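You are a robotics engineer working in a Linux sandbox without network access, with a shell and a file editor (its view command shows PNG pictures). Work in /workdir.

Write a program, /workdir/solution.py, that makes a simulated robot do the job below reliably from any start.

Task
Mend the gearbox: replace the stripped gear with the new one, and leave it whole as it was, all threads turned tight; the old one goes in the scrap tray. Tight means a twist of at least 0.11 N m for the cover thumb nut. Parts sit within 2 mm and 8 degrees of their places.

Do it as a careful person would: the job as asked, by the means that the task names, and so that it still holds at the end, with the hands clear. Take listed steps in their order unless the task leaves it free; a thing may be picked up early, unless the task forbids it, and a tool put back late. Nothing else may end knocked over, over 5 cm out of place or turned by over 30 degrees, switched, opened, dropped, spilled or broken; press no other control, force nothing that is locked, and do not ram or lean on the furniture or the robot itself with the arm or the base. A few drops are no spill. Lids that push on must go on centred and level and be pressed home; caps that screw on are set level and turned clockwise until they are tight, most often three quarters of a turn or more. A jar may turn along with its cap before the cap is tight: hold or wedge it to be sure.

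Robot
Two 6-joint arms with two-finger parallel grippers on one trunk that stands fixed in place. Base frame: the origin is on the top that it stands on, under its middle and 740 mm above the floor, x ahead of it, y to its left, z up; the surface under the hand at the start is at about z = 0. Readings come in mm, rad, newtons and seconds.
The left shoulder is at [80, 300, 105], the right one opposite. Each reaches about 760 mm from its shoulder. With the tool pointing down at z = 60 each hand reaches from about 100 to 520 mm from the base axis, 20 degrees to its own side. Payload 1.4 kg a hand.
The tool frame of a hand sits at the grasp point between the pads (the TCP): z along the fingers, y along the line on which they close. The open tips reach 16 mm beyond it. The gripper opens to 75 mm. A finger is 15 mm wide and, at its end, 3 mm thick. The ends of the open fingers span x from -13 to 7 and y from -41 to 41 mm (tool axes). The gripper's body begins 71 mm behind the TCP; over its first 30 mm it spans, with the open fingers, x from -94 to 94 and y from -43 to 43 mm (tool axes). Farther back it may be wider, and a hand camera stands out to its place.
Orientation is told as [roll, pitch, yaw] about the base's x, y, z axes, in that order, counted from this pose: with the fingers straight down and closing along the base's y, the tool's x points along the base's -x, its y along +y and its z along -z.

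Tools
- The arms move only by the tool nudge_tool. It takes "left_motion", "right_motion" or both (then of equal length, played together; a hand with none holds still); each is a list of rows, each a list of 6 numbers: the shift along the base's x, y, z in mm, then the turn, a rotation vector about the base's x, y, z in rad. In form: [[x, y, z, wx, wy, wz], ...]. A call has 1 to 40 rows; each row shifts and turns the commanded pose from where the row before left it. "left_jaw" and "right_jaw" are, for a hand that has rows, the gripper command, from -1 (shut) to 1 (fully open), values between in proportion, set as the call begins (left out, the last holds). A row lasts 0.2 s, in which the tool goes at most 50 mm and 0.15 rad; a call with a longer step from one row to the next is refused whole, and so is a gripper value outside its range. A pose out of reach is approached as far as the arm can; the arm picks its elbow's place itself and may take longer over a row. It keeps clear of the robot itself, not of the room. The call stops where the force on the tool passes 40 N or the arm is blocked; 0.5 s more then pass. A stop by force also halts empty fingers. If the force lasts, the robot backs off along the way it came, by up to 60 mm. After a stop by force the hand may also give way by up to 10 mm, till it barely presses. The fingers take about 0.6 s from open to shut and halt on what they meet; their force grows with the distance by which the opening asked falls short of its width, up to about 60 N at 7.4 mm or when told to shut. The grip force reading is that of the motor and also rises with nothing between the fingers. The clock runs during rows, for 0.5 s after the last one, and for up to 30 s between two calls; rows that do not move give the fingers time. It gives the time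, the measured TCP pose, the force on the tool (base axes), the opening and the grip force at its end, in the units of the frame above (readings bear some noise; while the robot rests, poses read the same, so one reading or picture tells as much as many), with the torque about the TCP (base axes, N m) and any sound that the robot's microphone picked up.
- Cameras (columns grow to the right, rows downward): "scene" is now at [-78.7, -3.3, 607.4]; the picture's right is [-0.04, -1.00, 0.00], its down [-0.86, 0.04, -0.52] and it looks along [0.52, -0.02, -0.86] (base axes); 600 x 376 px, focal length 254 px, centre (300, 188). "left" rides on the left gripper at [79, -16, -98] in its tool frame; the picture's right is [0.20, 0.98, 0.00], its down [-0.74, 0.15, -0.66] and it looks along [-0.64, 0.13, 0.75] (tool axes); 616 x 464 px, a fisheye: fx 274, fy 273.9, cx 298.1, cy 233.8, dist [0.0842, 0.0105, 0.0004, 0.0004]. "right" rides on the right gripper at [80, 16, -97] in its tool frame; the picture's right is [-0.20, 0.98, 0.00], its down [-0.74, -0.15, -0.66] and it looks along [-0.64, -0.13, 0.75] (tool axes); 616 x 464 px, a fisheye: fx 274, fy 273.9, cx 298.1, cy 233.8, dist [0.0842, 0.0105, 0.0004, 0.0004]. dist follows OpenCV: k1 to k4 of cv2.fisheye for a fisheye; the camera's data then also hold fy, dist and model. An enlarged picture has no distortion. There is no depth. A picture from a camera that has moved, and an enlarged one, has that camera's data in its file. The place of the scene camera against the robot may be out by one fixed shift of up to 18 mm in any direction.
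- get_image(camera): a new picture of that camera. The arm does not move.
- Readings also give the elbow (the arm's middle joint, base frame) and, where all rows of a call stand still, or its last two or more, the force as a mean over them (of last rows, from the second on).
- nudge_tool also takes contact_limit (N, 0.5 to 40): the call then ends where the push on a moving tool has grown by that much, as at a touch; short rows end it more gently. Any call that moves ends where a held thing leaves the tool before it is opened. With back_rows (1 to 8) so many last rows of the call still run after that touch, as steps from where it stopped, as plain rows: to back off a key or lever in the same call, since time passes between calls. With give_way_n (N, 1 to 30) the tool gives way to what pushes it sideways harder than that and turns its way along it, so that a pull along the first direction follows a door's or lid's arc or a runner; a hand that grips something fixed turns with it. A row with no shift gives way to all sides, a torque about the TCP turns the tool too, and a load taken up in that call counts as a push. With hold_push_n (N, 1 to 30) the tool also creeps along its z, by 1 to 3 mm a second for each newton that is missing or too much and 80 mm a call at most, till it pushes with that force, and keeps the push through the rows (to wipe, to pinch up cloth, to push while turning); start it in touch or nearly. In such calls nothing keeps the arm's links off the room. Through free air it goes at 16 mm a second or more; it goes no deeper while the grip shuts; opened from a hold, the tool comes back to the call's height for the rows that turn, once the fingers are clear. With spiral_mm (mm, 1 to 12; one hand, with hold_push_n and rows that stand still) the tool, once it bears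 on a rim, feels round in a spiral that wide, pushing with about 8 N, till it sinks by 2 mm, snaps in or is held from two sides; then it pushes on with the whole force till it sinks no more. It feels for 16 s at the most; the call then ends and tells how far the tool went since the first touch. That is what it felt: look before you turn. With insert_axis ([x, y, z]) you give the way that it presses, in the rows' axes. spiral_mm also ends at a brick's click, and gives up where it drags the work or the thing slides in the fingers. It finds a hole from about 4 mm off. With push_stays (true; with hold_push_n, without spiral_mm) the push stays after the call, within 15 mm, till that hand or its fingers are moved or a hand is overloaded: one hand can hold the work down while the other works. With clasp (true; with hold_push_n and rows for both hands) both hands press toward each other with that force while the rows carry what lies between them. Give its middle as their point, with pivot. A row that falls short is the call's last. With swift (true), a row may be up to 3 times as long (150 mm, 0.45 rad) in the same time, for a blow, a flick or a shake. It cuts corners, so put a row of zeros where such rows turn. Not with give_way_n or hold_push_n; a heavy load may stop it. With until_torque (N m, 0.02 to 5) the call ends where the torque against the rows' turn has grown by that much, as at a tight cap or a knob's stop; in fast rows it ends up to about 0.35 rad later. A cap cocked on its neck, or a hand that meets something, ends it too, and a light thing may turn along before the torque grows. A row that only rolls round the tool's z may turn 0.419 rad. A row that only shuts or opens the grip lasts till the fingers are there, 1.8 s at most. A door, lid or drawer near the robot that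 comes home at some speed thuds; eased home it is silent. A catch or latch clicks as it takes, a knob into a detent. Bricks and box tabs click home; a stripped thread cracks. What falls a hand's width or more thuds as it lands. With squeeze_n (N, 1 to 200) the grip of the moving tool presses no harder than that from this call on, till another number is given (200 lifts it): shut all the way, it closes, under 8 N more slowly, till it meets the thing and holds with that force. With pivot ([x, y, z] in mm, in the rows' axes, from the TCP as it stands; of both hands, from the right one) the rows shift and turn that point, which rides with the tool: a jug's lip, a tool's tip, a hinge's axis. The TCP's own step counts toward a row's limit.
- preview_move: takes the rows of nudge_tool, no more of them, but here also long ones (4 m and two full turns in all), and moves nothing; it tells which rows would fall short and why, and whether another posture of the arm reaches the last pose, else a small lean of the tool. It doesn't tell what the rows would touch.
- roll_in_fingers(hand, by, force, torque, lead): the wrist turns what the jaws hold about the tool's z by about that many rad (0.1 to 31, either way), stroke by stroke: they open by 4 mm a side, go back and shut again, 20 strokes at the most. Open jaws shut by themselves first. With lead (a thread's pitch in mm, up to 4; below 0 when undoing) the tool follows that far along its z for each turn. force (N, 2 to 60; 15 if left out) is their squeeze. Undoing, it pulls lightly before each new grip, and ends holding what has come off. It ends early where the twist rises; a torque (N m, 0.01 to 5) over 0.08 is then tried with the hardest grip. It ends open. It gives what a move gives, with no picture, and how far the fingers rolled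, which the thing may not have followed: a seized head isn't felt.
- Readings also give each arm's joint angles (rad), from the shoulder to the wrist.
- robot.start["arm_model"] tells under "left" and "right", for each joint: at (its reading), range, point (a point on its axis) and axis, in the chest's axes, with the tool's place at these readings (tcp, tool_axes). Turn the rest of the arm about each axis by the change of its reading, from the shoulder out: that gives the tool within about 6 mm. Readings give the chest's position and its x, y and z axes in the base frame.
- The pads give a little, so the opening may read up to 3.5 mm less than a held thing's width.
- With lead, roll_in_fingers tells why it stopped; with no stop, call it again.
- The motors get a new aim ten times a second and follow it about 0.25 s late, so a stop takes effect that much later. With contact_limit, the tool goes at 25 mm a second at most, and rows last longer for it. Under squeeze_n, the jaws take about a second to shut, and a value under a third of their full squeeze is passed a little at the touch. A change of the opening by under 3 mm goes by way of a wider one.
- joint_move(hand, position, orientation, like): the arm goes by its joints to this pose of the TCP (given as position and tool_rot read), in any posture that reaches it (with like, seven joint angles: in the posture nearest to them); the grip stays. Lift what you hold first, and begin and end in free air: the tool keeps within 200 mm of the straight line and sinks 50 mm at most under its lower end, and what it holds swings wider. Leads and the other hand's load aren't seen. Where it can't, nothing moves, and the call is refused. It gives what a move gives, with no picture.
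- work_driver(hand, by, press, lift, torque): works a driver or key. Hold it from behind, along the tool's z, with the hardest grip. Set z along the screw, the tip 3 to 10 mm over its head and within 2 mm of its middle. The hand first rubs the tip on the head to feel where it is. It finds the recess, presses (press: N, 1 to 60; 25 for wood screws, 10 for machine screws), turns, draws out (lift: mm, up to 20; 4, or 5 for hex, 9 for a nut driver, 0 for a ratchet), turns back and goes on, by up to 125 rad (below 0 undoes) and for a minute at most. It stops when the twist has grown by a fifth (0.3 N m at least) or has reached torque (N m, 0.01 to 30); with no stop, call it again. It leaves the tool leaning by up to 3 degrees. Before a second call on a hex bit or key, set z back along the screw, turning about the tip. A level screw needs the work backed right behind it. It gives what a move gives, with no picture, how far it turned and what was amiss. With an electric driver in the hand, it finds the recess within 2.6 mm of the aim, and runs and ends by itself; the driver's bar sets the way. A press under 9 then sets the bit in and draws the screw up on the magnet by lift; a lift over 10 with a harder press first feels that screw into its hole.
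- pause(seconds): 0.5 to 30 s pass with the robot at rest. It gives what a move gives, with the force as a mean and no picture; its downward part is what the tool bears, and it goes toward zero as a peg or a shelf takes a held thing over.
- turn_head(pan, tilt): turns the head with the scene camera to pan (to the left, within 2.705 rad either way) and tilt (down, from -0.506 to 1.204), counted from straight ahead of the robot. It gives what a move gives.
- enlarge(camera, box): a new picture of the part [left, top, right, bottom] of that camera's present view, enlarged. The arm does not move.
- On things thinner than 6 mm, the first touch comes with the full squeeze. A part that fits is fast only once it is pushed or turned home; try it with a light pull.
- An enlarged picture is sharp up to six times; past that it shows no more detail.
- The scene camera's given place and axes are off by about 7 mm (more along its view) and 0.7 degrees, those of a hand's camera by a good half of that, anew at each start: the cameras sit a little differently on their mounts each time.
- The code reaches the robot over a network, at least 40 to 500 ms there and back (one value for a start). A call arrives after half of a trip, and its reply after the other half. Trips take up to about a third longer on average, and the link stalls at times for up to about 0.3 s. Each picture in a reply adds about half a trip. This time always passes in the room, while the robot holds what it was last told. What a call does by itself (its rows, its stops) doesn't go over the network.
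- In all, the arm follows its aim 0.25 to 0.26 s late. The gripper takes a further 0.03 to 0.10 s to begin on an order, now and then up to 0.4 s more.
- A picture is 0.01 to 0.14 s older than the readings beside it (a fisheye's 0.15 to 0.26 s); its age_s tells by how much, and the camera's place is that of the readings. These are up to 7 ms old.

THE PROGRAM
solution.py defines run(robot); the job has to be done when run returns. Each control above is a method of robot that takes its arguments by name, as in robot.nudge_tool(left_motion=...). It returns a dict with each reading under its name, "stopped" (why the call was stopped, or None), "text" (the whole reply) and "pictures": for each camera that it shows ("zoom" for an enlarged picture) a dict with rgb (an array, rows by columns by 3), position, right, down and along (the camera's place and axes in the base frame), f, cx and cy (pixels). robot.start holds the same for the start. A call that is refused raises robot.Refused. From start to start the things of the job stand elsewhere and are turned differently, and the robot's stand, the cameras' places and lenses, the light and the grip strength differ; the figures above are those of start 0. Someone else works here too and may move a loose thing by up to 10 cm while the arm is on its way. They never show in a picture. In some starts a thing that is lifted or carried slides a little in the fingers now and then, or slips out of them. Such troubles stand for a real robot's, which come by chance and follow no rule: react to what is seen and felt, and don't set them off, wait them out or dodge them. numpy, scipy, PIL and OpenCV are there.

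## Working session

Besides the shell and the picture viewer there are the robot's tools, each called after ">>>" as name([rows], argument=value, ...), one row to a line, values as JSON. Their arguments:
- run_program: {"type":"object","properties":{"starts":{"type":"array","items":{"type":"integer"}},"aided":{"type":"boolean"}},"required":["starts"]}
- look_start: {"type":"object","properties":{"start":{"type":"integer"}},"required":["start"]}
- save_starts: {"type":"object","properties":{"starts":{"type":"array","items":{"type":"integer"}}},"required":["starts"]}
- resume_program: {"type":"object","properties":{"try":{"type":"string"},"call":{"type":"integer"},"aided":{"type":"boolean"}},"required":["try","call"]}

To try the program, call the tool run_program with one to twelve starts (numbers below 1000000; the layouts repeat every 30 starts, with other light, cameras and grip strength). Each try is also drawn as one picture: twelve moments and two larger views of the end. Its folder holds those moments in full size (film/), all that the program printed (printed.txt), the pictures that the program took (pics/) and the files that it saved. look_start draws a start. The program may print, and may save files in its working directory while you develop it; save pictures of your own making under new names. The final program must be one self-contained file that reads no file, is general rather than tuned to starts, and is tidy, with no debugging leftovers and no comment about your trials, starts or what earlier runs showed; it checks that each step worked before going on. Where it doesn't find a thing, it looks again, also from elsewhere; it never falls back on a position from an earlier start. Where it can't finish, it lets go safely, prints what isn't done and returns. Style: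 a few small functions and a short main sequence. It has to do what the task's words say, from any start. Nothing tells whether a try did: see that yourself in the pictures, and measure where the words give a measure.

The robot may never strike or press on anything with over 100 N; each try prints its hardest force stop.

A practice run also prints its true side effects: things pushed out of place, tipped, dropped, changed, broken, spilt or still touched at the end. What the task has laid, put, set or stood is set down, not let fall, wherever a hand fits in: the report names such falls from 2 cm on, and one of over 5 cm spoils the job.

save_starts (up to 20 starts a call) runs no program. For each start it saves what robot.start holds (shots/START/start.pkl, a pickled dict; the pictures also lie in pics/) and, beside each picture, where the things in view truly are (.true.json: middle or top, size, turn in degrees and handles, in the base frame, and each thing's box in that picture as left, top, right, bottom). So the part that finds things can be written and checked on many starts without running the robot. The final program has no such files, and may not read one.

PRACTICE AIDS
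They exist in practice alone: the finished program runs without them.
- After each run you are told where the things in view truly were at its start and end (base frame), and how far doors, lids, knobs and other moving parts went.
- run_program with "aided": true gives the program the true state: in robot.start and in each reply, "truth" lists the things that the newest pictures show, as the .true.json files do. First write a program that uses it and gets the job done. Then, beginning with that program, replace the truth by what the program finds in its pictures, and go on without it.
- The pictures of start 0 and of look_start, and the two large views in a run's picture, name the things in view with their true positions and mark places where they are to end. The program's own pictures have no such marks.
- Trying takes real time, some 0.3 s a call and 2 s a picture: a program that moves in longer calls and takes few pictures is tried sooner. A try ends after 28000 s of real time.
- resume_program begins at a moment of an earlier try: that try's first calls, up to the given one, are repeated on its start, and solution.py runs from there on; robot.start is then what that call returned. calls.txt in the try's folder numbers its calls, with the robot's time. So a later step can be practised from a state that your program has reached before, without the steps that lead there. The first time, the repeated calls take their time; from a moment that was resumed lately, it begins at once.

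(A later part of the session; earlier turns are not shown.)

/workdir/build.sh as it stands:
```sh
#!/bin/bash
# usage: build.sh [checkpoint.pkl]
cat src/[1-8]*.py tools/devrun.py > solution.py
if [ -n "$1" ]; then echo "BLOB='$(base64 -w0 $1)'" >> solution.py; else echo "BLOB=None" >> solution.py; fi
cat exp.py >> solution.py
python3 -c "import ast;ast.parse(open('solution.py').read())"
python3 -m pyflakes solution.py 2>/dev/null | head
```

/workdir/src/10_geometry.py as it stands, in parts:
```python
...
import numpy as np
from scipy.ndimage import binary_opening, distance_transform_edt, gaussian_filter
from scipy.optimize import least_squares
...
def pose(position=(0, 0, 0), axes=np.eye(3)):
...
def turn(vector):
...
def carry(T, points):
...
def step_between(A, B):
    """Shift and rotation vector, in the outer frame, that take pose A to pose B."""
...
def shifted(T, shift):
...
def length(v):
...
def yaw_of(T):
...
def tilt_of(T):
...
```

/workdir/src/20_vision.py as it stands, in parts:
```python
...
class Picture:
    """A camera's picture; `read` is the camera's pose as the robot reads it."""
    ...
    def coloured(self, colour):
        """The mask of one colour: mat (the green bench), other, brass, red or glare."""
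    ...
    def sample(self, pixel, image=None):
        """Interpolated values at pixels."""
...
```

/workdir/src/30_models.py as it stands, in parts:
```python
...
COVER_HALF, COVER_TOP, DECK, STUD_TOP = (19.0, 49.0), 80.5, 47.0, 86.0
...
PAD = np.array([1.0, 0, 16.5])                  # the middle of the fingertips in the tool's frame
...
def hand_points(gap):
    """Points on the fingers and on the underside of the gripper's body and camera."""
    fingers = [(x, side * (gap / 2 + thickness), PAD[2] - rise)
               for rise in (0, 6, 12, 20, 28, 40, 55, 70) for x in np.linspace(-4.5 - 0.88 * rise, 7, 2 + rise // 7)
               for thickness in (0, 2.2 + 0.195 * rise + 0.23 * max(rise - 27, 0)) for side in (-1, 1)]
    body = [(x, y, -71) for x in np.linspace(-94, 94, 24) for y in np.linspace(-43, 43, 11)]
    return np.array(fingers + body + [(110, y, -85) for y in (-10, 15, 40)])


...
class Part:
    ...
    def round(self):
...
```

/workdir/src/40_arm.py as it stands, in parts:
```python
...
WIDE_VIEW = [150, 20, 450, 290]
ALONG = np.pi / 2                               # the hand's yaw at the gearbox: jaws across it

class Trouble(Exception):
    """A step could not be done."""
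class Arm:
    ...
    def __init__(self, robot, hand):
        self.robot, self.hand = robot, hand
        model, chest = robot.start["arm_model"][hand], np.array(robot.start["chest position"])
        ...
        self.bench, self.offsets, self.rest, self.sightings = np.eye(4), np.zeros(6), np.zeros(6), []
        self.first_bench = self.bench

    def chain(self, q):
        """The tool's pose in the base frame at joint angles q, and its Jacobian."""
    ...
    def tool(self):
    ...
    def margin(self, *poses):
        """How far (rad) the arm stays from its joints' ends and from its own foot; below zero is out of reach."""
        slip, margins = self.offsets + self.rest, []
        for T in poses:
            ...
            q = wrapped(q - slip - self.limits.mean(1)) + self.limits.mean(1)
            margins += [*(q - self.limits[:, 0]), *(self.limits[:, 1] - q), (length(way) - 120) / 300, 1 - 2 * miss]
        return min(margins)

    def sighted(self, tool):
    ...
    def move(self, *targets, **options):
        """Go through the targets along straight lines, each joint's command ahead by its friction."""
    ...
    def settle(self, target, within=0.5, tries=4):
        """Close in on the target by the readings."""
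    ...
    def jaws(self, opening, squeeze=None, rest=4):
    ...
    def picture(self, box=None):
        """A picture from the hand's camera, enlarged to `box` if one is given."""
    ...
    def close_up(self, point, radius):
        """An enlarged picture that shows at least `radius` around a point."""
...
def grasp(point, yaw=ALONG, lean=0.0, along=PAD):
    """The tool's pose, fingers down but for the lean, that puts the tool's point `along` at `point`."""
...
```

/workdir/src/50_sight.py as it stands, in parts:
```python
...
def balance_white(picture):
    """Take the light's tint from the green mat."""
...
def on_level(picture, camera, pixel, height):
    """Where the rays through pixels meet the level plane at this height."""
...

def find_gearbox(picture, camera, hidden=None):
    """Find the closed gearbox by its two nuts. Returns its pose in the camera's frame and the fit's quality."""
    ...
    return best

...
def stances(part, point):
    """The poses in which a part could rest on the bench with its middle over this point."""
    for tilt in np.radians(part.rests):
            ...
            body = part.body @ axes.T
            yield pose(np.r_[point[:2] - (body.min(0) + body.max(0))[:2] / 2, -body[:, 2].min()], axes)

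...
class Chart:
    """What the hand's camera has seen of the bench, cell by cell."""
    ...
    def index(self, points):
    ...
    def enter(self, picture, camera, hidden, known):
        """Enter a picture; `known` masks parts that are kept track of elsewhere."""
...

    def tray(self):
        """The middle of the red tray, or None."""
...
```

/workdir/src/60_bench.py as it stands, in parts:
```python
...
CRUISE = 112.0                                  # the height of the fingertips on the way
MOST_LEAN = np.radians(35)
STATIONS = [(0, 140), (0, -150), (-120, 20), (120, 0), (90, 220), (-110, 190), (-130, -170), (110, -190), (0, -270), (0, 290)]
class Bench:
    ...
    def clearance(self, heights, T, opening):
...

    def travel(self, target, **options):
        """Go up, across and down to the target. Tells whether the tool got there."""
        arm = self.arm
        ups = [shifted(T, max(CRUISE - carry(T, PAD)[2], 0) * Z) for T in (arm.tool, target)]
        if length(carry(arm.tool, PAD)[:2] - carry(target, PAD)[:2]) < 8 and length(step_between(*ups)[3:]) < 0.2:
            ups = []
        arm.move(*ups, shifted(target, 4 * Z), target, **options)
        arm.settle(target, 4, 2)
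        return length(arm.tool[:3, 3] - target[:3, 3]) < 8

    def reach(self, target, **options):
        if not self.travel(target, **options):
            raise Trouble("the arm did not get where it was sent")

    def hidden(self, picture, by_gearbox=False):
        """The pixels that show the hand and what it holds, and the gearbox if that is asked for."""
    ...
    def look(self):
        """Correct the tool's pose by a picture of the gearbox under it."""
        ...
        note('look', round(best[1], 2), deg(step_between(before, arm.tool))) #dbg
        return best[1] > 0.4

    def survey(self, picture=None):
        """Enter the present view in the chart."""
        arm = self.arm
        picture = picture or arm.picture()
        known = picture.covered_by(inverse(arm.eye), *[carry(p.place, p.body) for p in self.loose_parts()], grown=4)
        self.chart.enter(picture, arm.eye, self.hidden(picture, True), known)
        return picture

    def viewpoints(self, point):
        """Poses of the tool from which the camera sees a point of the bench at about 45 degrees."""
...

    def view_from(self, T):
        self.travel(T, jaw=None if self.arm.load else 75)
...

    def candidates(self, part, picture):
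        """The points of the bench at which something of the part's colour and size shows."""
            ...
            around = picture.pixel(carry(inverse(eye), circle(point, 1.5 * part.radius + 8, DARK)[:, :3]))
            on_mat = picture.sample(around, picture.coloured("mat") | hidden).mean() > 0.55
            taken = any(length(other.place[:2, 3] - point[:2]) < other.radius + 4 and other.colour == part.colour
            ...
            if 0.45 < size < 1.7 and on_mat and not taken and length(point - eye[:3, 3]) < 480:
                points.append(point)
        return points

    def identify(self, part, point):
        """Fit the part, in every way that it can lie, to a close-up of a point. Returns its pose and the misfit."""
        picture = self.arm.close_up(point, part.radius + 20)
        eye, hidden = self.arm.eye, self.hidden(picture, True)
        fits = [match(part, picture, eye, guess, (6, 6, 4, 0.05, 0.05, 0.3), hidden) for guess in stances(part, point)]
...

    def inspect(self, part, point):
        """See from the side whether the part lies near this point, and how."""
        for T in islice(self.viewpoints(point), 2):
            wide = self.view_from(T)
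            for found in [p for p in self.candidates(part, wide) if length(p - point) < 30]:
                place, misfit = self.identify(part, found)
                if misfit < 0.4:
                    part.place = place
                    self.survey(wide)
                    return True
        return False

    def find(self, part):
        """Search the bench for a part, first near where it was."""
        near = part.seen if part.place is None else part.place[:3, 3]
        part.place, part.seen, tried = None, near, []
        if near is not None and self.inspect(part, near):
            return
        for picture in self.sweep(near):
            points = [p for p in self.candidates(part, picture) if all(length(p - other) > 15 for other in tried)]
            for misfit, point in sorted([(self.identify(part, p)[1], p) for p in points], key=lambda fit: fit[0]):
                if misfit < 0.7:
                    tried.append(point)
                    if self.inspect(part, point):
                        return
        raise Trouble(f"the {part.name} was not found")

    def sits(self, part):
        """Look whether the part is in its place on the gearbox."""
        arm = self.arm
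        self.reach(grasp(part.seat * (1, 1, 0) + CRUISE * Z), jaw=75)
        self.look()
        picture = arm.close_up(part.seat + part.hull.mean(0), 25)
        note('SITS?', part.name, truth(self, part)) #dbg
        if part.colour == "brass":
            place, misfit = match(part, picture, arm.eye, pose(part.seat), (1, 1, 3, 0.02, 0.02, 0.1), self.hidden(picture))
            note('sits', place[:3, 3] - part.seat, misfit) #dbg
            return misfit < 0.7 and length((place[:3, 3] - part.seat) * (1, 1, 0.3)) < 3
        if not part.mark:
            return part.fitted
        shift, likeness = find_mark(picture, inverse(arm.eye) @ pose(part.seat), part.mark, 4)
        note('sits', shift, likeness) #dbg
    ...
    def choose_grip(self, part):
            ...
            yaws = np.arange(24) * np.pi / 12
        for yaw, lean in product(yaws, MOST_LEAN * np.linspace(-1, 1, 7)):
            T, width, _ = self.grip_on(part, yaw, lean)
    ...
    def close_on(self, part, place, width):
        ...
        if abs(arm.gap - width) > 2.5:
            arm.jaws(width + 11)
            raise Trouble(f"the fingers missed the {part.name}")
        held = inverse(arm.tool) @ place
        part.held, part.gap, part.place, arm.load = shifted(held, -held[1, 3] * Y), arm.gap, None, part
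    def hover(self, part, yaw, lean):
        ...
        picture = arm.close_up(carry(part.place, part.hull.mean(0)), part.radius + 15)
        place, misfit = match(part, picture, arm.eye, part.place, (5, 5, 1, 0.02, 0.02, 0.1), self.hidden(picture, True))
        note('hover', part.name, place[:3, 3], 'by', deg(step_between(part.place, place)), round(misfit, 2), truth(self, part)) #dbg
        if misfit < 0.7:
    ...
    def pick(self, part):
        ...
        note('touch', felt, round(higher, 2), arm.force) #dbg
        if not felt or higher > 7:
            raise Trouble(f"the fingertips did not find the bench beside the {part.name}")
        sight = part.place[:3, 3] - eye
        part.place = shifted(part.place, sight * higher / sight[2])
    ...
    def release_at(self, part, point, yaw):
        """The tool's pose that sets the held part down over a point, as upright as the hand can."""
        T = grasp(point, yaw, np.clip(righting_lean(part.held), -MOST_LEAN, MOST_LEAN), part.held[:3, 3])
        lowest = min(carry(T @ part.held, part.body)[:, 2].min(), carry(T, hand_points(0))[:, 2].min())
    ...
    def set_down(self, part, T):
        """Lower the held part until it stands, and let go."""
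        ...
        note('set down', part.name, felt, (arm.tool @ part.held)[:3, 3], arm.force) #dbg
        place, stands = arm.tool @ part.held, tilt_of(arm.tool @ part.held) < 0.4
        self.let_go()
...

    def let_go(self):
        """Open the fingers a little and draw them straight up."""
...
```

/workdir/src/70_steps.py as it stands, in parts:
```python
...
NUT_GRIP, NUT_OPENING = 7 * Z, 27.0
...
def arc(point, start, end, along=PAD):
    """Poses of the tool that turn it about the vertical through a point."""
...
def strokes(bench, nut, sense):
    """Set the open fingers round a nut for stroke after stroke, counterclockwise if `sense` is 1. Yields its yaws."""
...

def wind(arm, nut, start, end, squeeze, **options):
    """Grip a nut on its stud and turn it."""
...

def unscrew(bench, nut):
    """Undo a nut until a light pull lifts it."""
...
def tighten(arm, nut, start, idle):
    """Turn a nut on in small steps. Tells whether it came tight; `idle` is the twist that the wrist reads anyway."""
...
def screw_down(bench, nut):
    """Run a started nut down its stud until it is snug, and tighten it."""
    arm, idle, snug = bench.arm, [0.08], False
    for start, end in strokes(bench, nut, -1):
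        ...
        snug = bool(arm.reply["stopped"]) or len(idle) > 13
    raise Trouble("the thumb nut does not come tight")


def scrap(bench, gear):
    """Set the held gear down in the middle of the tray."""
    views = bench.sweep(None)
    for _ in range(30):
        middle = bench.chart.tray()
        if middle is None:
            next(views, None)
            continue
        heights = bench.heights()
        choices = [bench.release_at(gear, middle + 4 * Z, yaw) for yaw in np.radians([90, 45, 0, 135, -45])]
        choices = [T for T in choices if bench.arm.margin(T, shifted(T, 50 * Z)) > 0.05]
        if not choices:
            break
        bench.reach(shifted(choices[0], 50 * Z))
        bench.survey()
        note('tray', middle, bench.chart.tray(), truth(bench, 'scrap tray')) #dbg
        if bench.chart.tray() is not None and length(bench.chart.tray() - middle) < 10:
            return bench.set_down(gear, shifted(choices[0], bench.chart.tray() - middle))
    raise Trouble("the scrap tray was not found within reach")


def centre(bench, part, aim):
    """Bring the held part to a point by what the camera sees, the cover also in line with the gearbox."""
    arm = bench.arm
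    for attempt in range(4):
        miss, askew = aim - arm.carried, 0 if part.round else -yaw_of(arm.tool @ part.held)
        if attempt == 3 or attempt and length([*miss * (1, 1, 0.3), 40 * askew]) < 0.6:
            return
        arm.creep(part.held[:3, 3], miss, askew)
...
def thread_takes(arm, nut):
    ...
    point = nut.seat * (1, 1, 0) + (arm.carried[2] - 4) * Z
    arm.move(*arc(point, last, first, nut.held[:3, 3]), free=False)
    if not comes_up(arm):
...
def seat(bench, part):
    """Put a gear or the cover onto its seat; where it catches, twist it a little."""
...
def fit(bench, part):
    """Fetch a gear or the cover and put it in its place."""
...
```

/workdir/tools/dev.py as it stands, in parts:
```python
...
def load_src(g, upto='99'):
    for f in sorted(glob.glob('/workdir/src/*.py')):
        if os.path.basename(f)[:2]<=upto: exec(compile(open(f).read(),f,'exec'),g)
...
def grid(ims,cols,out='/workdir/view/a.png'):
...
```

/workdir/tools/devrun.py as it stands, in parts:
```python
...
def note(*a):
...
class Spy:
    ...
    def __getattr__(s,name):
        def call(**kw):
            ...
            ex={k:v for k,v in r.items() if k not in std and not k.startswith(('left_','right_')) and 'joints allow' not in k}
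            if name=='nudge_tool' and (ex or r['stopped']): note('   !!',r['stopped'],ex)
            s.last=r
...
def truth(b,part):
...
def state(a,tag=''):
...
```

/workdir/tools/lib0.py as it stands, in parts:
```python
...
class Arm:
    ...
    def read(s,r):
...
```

```bash
cd /workdir && for s in 2 3 9 11 12; do echo == $s; grep -E "landed|seat |gauge|CHECK" runs/030_start$s/notes.txt | awk '/landed/{n++; printf "L%s%s%s ", $3,$4,$5; next} /seat/{printf "S "; next} /gauge/{next} /CHECKPOINT (fit|fasten)/{print "->",$3,$4,$5}' | cut -c1-400; done; for s in 2 9 11 12; do grep -E "twist" runs/030_start$s/notes.txt | awk '{if($3=="5.0"){if(m>0.15)print line; line="";m=0} line=line" "$4; if($4>m)m=$4} END{print line}'; done
```

```text
== 2
S -> fit new gear
L[0.26-0.42 L[0.180.082.51] L[0.17-0.1 L[-0.26-0.390.16] L[-0.060.13-0.18] S -> fit output gear
L[1.3-0.82 S -> fit cover t
L[0.851.270.08] -> fasten thumb nut
L[-0.21-0.02-0.2 -> fasten thumb nut
== 3
L[-0.060.191.76] S -> fit new gear
== 9
S -> fit new gear
S -> fit output gear
S -> fit cover t
L[0.21-0.09 -> fasten thumb nut
L[0.39-0.85 -> fasten thumb nut
== 11
L[-1.06-0.6-0.46] L[-1.34-0.78-0.53] L[-0.57-1.32-0.64] S -> fit new gear
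S -> fit output gear
S -> fit cover t
L[-0.110.47-2.5 -> fasten thumb nut
L[1.10.890.31] -> fasten thumb nut
== 12
S -> fit new gear
S -> fit output gear
L[-0.22-0.34-0.92] S -> fit cover t
L[1.01-0.13 -> fasten thumb nut
L[0.23-0.33 L[-0.721.19-1.58] -> fasten thumb nut
 0.05 0.08 0.09 0.1 0.18 0.18 0.19 0.18 0.27 0.31
 0.17 0.23 0.17 0.25 0.29
 0.0 0.04 0.0 0.02 0.04 0.05 -0.02 0.03 0.12 0.05 0.14 0.13 0.12 0.14 0.07 0.1 0.16 0.18 0.26
 0.16 0.21 0.28
 0.08 0.09 0.16 0.15 0.24 0.23
 0.12 0.14 0.33 0.17 0.31 0.27
 0.11 0.33 0.17 0.15 0.24 0.34
 0.12 0.15 0.19 0.16 0.21 0.25 0.34
 0.1 0.16 0.2 0.34
```

```bash
cd /workdir && python3 - <<'E'
import re
def sub(f,a,b):
    s=open(f).read();assert s.count(a)==1,(f,a,s.count(a));open(f,'w').write(s.replace(a,b))
g,m,a,si,b,st='src/10_geometry.py','src/30_models.py','src/40_arm.py','src/50_sight.py','src/60_bench.py','src/70_steps.py'
sub(g,"binary_opening, distance","binary_fill_holes, binary_opening, distance")
sub(m,'''    """Points on the fingers and on the underside of the gripper's body and camera."""''','''    """Points on the fingers, on the bars that carry them and on the underside of the gripper's body and camera."""''')
sub(m,"for rise in (0, 6, 12, 20, 28, 40, 55, 70) for","for rise in (0, 6, 12, 20, 28, 40, 52) for")
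sub(m,'''    body = [(x, y, -71) for x in np.linspace(-94, 94, 24) for y in np.linspace(-43, 43, 11)]
    return np.array(fingers + body + [(110, y, -85) for y in (-10, 15, 40)])''','''    bars = [(x, side * (gap / 2 + y), -47) for x in np.linspace(-94, 7, 16) for y in (0, 7, 14, 21, 28) for side in (-1, 1)]
    body = [(x, y, -71) for x in np.linspace(-100, 20, 16) for y in np.linspace(-43, 43, 11)]
    return np.array(fingers + bars + body + [(x, y, -82) for x in (65, 85, 105) for y in (-5, 15, 35)])''')
# wall
sub(a,'''        self.first_bench = self.bench

''','''        self.first_bench, self.wall = self.bench, bench_edge(Picture(robot.start["pictures"]["scene"]))

''')
sub(a,'''"""How far (rad) the arm stays from its joints' ends and from its own foot; below zero is out of reach."""
        slip, margins = self.offsets + self.rest, []''','''"""How far (rad) the arm stays from its joints' ends, its own foot and the wall; below zero is out of reach."""
        slip, margins = self.offsets + self.rest, []''')
sub(a,'''(length(way) - 120) / 300, 1 - 2 * miss]
''','''(length(way) - 120) / 300, 1 - 2 * miss]
            margins.append((carry(self.bench @ T, OPEN_HAND)[:, 1].min() - self.wall - 10) / 300)
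''')
sub(a,'''ALONG = np.pi / 2 ''','''OPEN_HAND = hand_points(75)
ALONG = np.pi / 2 ''')
sub(si,'''def find_gearbox(picture''','''def bench_edge(picture):
    """How far the green mat reaches to the right, where a wall may stand."""
    balance_white(picture)
    pixels = np.argwhere(binary_opening(picture.coloured("mat"), np.ones((5, 5))))[:, ::-1]
    return np.percentile(on_level(picture, picture.read, pixels, 0)[:, 1], 0.2)


def find_gearbox(picture''')
sub(si,'''    return best



def''','''    return best


def''')
E
cat > /tmp/e.py <<'E'
import sys;sys.path.insert(0,'/workdir/tools')
from dev import *
load_src(globals())
for d in sorted(glob.glob('/workdir/shots/*'),key=lambda d:int(d.split('/')[-1])):
    s=pickle.load(open(d+'/start.pkl','rb'));t=json.load(open(glob.glob(d+'/pics/*scene.true.json')[0]))
    t=t if isinstance(t,list) else t['things']
    c=[x['centre'] for x in t if x['name']=='gear cover']
    e=bench_edge(Picture(s['pictures']['scene']))
    print(d.split('/')[-1],c and c[0][:2],round(e),c and round(e-c[0][1]),end=' | ')
E
python3 /tmp/e.py
```

```text
0 [337.0, -108.0] -437 -329 | 1 [237.0, -208.0] -544 -336 | 2 [337.0, -108.0] -450 -342 | 3 [337.0, -158.0] -490 -332 | 4 [337.0, -108.0] -437 -329 | 5 [337.0, -108.0] -458 -350 | 6 [337.0, -108.0] -425 -317 | 7 [337.0, -208.0] -576 -368 | 8 [337.0, -108.0] -456 -348 | 9 [237.0, -208.0] -566 -358 | 10 [337.0, -108.0] -450 -342 | 11 [337.0, -158.0] -517 -359 | 12 [337.0, -108.0] -486 -378 | 13 [337.0, -108.0] -453 -345 | 14 [337.0, -208.0] -563 -355 | 15 [337.0, -108.0] -458 -350 | 16 [237.0, -158.0] -491 -333 | 17 [337.0, -108.0] -505 -397 | 18 [337.0, -158.0] -516 -358 | 19 [337.0, -158.0] -499 -341 | 20 [337.0, -108.0] -457 -349 | 21 [337.0, -208.0] -538 -330 | 22 [287.0, -158.0] -488 -330 |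 23 [337.0, -108.0] -452 -344 | 24 [287.0, -158.0] -493 -335 | 25 [337.0, -108.0] -1847 -1739 | 26 [337.0, -108.0] -469 -361 | 27 [337.0, -108.0] -426 -318 | 28 [337.0, -158.0] -501 -343 | 29 [337.0, -108.0] -435 -327 | 
```

```bash
cd /workdir && cat > /tmp/e.py <<'E'
import sys,zlib;sys.path.insert(0,'/workdir/tools')
from dev import *
load_src(globals())
ims=[]
for d in sorted(glob.glob('/workdir/runs/030*')):
    cps=sorted(glob.glob(d+'/cp*.pkl'),key=lambda f:int(f.split('cp')[-1][:-4]))
    if not cps: continue
    n,a,P,load,chart,cast,G=pickle.loads(zlib.decompress(open(cps[0],'rb').read()))
    c=chart['free'].sum(0);ys=Chart.cells[0,:,1]
    print(d[-8:],G,[ys[c>k].min() for k in (0,5,10,20)])
    im=np.zeros((200,200,3),np.uint8);im[chart['seen']]=120;im[chart['free']]=(0,200,0);im[chart['red']]=(0,0,255);ims.append(im[::-1,::-1])
grid(ims,5)
E
python3 /tmp/e.py
```

```text
0_start0 [ 337. -108.    0.] [np.float64(-336.0), np.float64(-336.0), np.float64(-336.0), np.float64(-332.0)]
_start10 [ 337. -108.    0.] [np.float64(-336.0), np.float64(-336.0), np.float64(-336.0), np.float64(-336.0)]
_start11 [ 337. -158.    0.] [np.float64(-336.0), np.float64(-336.0), np.float64(-336.0), np.float64(-336.0)]
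_start12 [ 337. -108.    0.] [np.float64(-336.0), np.float64(-336.0), np.float64(-332.0), np.float64(-332.0)]
0_start2 [ 337. -108.    0.] [np.float64(-336.0), np.float64(-336.0), np.float64(-332.0), np.float64(-332.0)]
0_start3 [ 337. -158.    0.] [np.float64(-336.0), np.float64(-336.0), np.float64(-336.0), np.float64(-332.0)]
0_start6 [ 337. -108.    0.] [np.float64(-340.0), np.float64(-340.0), np.float64(-340.0), np.float64(-340.0)]
0_start8 [ 337. -108.    0.] [np.float64(-384.0), np.float64(-340.0), np.float64(-340.0), np.float64(-340.0)]
0_start9 [ 237. -208.    0.] [np.float64(-336.0), np.float64(-336.0), np.float64(-336.0), np.float64(-332.0)]
```

View /workdir/view/a.png

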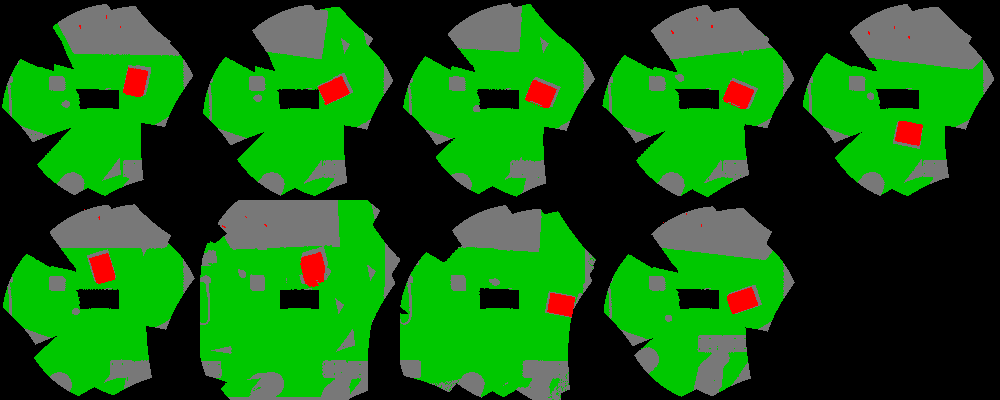

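```bash
cd /workdir && cat > tools/ed.py <<'E'
def sub(f,a,b):
    s=open(f).read();assert s.count(a)==1,(f,a,s.count(a));open(f,'w').write(s.replace(a,b))
def cut(f,a,z,b=''):
    s=open(f).read();i=s.index(a);j=s.index(z,i+1) if z else len(s);open(f,'w').write(s[:i]+b+s[j:])
g,v,m,a,si,b,st,ma=['/workdir/src/'+n for n in('10_geometry.py','20_vision.py','30_models.py','40_arm.py','50_sight.py','60_bench.py','70_steps.py','80_main.py')]
E
python3 - <<'E'
import sys;sys.path.insert(0,'/workdir/tools')
from ed import *
cut(si,'def bench_edge','def find_gearbox')
sub(a,'self.bench, bench_edge(Picture(robot.start["pictures"]["scene"]))','self.bench, -np.inf')
sub(a,"(carry(self.bench @ T, OPEN_HAND)[:, 1].min() - self.wall - 10) / 300","(carry(T, OPEN_HAND)[:, 1].min() - self.wall - 10) / 300")
cut(si,'    def tray(self)',None,'''    def edge(self):
        """How far the bench is known to reach to the right; a wall may stand there."""
        return self.cells[0, self.free.sum(0) > 8, 1].min(initial=0)

    def tray(self):
        """The middle of the red tray, or None."""
        depth = self.CELL * distance_transform_edt(binary_fill_holes(self.red))
        middles = self.cells[depth > max(depth.max() - 5, 30)]
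        return middles.mean(0) if len(middles) and np.ptp(middles, axis=0).max() < 60 else None
''')
sub(si,'''    """The poses in which a part could rest on the bench with its middle over this point."""''','''    """The poses in which a part could rest, on level ground, with its middle over this point of it."""''')
sub(si,"[:2] / 2, -body[:, 2].min()]","[:2] / 2, point[2] - body[:, 2].min()]")
sub(b,'''        self.chart.enter(picture, arm.eye, self.hidden(picture, True), known)
''','''        self.chart.enter(picture, arm.eye, self.hidden(picture, True), known)
        arm.wall = self.chart.edge()
''')
sub(b,"MOST_LEAN = np.radians(35)","LEANS = np.radians([-31, -20, -10, 0, 12, 24, 36])      # any farther, and the hand would touch the bench")
sub(b,"product(yaws, MOST_LEAN * np.linspace(-1, 1, 7))","product(yaws, LEANS)")
sub(b,"-MOST_LEAN, MOST_LEAN)","LEANS[0], LEANS[-1])")
cut(b,'    def travel(self','    def reach(','''    def travel(self, target, **options):
        """Go up, across and down to the target, turning well away from the wall. Tells whether the tool got there."""
        arm = self.arm
        ups = [shifted(T, max(CRUISE - carry(T, PAD)[2], 0) * Z) for T in (arm.tool, target)]
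        turning = length(step_between(*ups)[3:])
        if turning < 0.2 and length(carry(arm.tool, PAD)[:2] - carry(target, PAD)[:2]) < 8:
            ups = []
        elif turning > 0.5:
            ups[1:1] = [shifted(T, (arm.wall + 140 - T[1, 3]) * Y) for T in ups if T[1, 3] < arm.wall + 140]
        arm.move(*ups, shifted(target, 4 * Z), target, **options)
        if not arm.reply["stopped"]:
            arm.settle(target, 4, 2)
        return length(arm.tool[:3, 3] - target[:3, 3]) < 8

''')
cut(b,'    def view_from(','    def candidates(','''    def views(self, point, *choice):
        """Go to a choice of the viewpoints of a point, and yield a picture from each."""
        for T in islice(self.viewpoints(point), *choice):
            if self.travel(T, jaw=None if self.arm.load else 75):
                yield self.survey()

    def sweep(self, first):
        """Look at the bench around `first`, then all over it, and then once more from other sides."""
        points = ([] if first is None else [first]) + STATIONS
        for side in (0, 1):
            for point in points:
                yield from self.views(point, side, side + 1)

''')
sub(b,'''on_mat = picture.sample(around, picture.coloured("mat") | hidden).mean() > 0.55''','''on_mat = picture.sample(around, picture.coloured("mat") | picture.coloured("red") | hidden).mean() > 0.55''')
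sub(b,"                points.append(point)\n","                points.append(point * (1, 1, 0))\n")
sub(b,'''        picture = self.arm.close_up(point, part.radius + 20)
        eye, hidden = self.arm.eye, self.hidden(picture, True)''','''        picture = self.arm.close_up(point + 7 * Z, part.radius + 20)
        eye, hidden = self.arm.eye, self.hidden(picture, point[2] < DECK)''')
cut(b,'    def inspect(','    def sits(','''    def inspect(self, part, point):
        """See from the side whether the part lies near this point, and how."""
        for wide in self.views(point, 2):
            for found in [p for p in self.candidates(part, wide) if length((p - point)[:2]) < 30]:
                place, misfit = self.identify(part, found)
                if misfit < 0.45:
                    part.place = place
                    self.survey(wide)
                    return True
        return False

    def on_cover(self, nut):
        """See whether a loose nut lies on the cover."""
        self.reach(grasp(CRUISE * Z), jaw=75)
        self.look()
        fits = [self.identify(nut, np.array([0, y, COVER_TOP])) for y in (-33, -11, 11, 33)]
        for place, misfit in sorted(fits, key=lambda fit: fit[1]):
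            if misfit < 0.6 and all(length(carry(place, 7 * Z)[:2] - other.seat[:2]) > 10 for other in self.nuts if other.fitted):
                nut.place = place
                return True
        return False

    def search(self, part):
        """Search for a part, first near where it was. Tells whether it was found."""
        near = part.seen if part.place is None else part.place[:3, 3]
        part.place, part.seen, tried = None, near, []
        if part in self.nuts and self.cover.fitted and near is not None and near[2] > DECK and self.on_cover(part):
            return True
        if near is not None and self.inspect(part, near):
            return True
        for picture in self.sweep(near):
            points = [p for p in self.candidates(part, picture) if all(length(p - other) > 15 for other in tried)]
            for misfit, point in sorted([(self.identify(part, p)[1], p) for p in points], key=lambda fit: fit[0]):
                if misfit < 1.0:
                    tried.append(point)
                    if self.inspect(part, point):
                        return True
        return False

    def find(self, part):
        if not self.search(part):
            raise Trouble(f"the {part.name} was not found")

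''')
sub(b,'''        if not part.mark:
            return part.fitted
''','''        if not part.mark:
            return self.cover.fitted or not self.search(part)
''')
sub(b,'''            arm.jaws(width + 11)
            raise''','''            arm.jaws(width + 11)
            part.place, part.seen = None, place[:3, 3]
            raise''')
sub(b,"(5, 5, 1, 0.02, 0.02, 0.1), self.hidden(picture, True))","(5, 5, 1, 0.02, 0.02, 0.1),\n                              self.hidden(picture, part.place[2, 3] < DECK))")
sub(b,'''        if not felt or higher > 7:
''','''        if not felt or higher > 7:
            part.place, part.seen = None, part.place[:3, 3]
''')
cut(b,'        place, stands = arm.tool','    def let_go','''        place = arm.tool @ part.held
        stands = tilt_of(place) < 0.4 and abs(arm.tool[2, 3] - T[2, 3]) < 6
        part.place, part.seen = pose(place[:3, 3], turn(yaw_of(place) * Z)) if stands else None, place[:3, 3]
        self.let_go()

''')
# steps
cut(st,'def wind(','def unscrew(','''def wind(arm, nut, start, end, squeeze):
    """Grip a nut on its stud and turn it."""
    arm.move(*arc(nut.seat + NUT_GRIP, start, end), jaw=0, squeeze=squeeze, first=5, swift=True, free=False)
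    state(arm, 'turned') #dbg
    if abs(arm.gap - nut.width) > 2.5:
        nut.seen = nut.seat
        raise Trouble("the fingers missed the thumb nut")


def comes_up(arm):
    """Pull lightly, and tell whether the tool rises."""
    before = arm.tool
    arm.move(shifted(before, 4 * Z), shifted(before, 11 * Z), pace=4, free=False)
    note('pull', (arm.tool - before)[:3, 3], arm.force) #dbg
    return arm.tool[2, 3] - before[2, 3] > 4.5


''')
cut(st,'    arm, idle, snug = bench.arm','    raise Trouble("the thumb nut does not come tight")','''    arm, twists, snug = bench.arm, [0.08], False
    for start, end in strokes(bench, nut, -1):
        idle = np.percentile(twists, 35)
        if snug and tighten(arm, nut, start, idle):
            return bench.let_go()
        if not snug:
            wind(arm, nut, start, end, 30)
            twists.append(arm.torque[2])
        snug = not snug and (twists[-1] > idle + 0.09 or len(twists) > 13)
''')
sub(st,"    arm.move(*arc(point, last, first, nut.held[:3, 3]), free=False)","    arm.move(*arc(point, last, first, nut.held[:3, 3]), jaw=0, squeeze=35, free=False)")
cut(st,'def scrap(','def centre(','''def scrap(bench, gear):
    """Set the held gear down in the middle of the tray."""
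    views = bench.sweep(None)
    for _ in range(30):
        middle = bench.chart.tray()
        if middle is None:
            next(views, None)
            continue
        choices = [bench.release_at(gear, middle + 4 * Z, yaw) for yaw in np.radians([90, 45, 0, 135, -45, -90])]
        choices = [T for T in choices if bench.arm.margin(T, shifted(T, 50 * Z)) > 0.05]
        if not choices:
            break
        heights = bench.heights()
        T = max(choices, key=lambda T: min(bench.chart.clearance(heights, carry(T, OPEN_HAND[OPEN_HAND[:, 2] < -40])), 15))
        bench.reach(shifted(T, 50 * Z))
        bench.survey()
        note('tray', middle, bench.chart.tray(), truth(bench, 'scrap tray')) #dbg
        if bench.chart.tray() is not None and length(bench.chart.tray() - middle) < 10:
            bench.set_down(gear, shifted(T, bench.chart.tray() - middle))
            bench.survey()
            note('tray', bench.chart.tray(), truth(bench, 'scrap tray'), truth(bench, gear)) #dbg
            if bench.chart.tray() is None or length((bench.chart.tray() - gear.seen)[:2]) < 25:
                return
            raise Trouble("the stripped gear is not in the tray")
    raise Trouble("the scrap tray was not found within reach")


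''')
sub(b,'''        part.place, part.seen, tried = None, near, []''','''        part.place, part.seen, tried = None, near, []''')
sub('/workdir/tools/devrun.py',"if name=='nudge_tool' and (ex or r['stopped'])","ex.pop('stops so far',0)\n            if name=='nudge_tool' and (ex or r['stopped'])")
sub('/workdir/tools/devrun.py',"note('   !!',r['stopped'],ex)","note('   !!',str(r['stopped'])[:90],{k:str(v)[:90] for k,v in ex.items() if 'stopped' not in k})")
E
grep -n "view_from\|MOST_LEAN" src/*.py; cp tools/exp_main.py exp.py; ./build.sh
```

```text
(no output)
```

```bash
cd /workdir && sed -i 's/return self.cover.fitted or not self.search(part)/return not self.search(part)/' src/60_bench.py && ./build.sh
```

```text
(no output)
```

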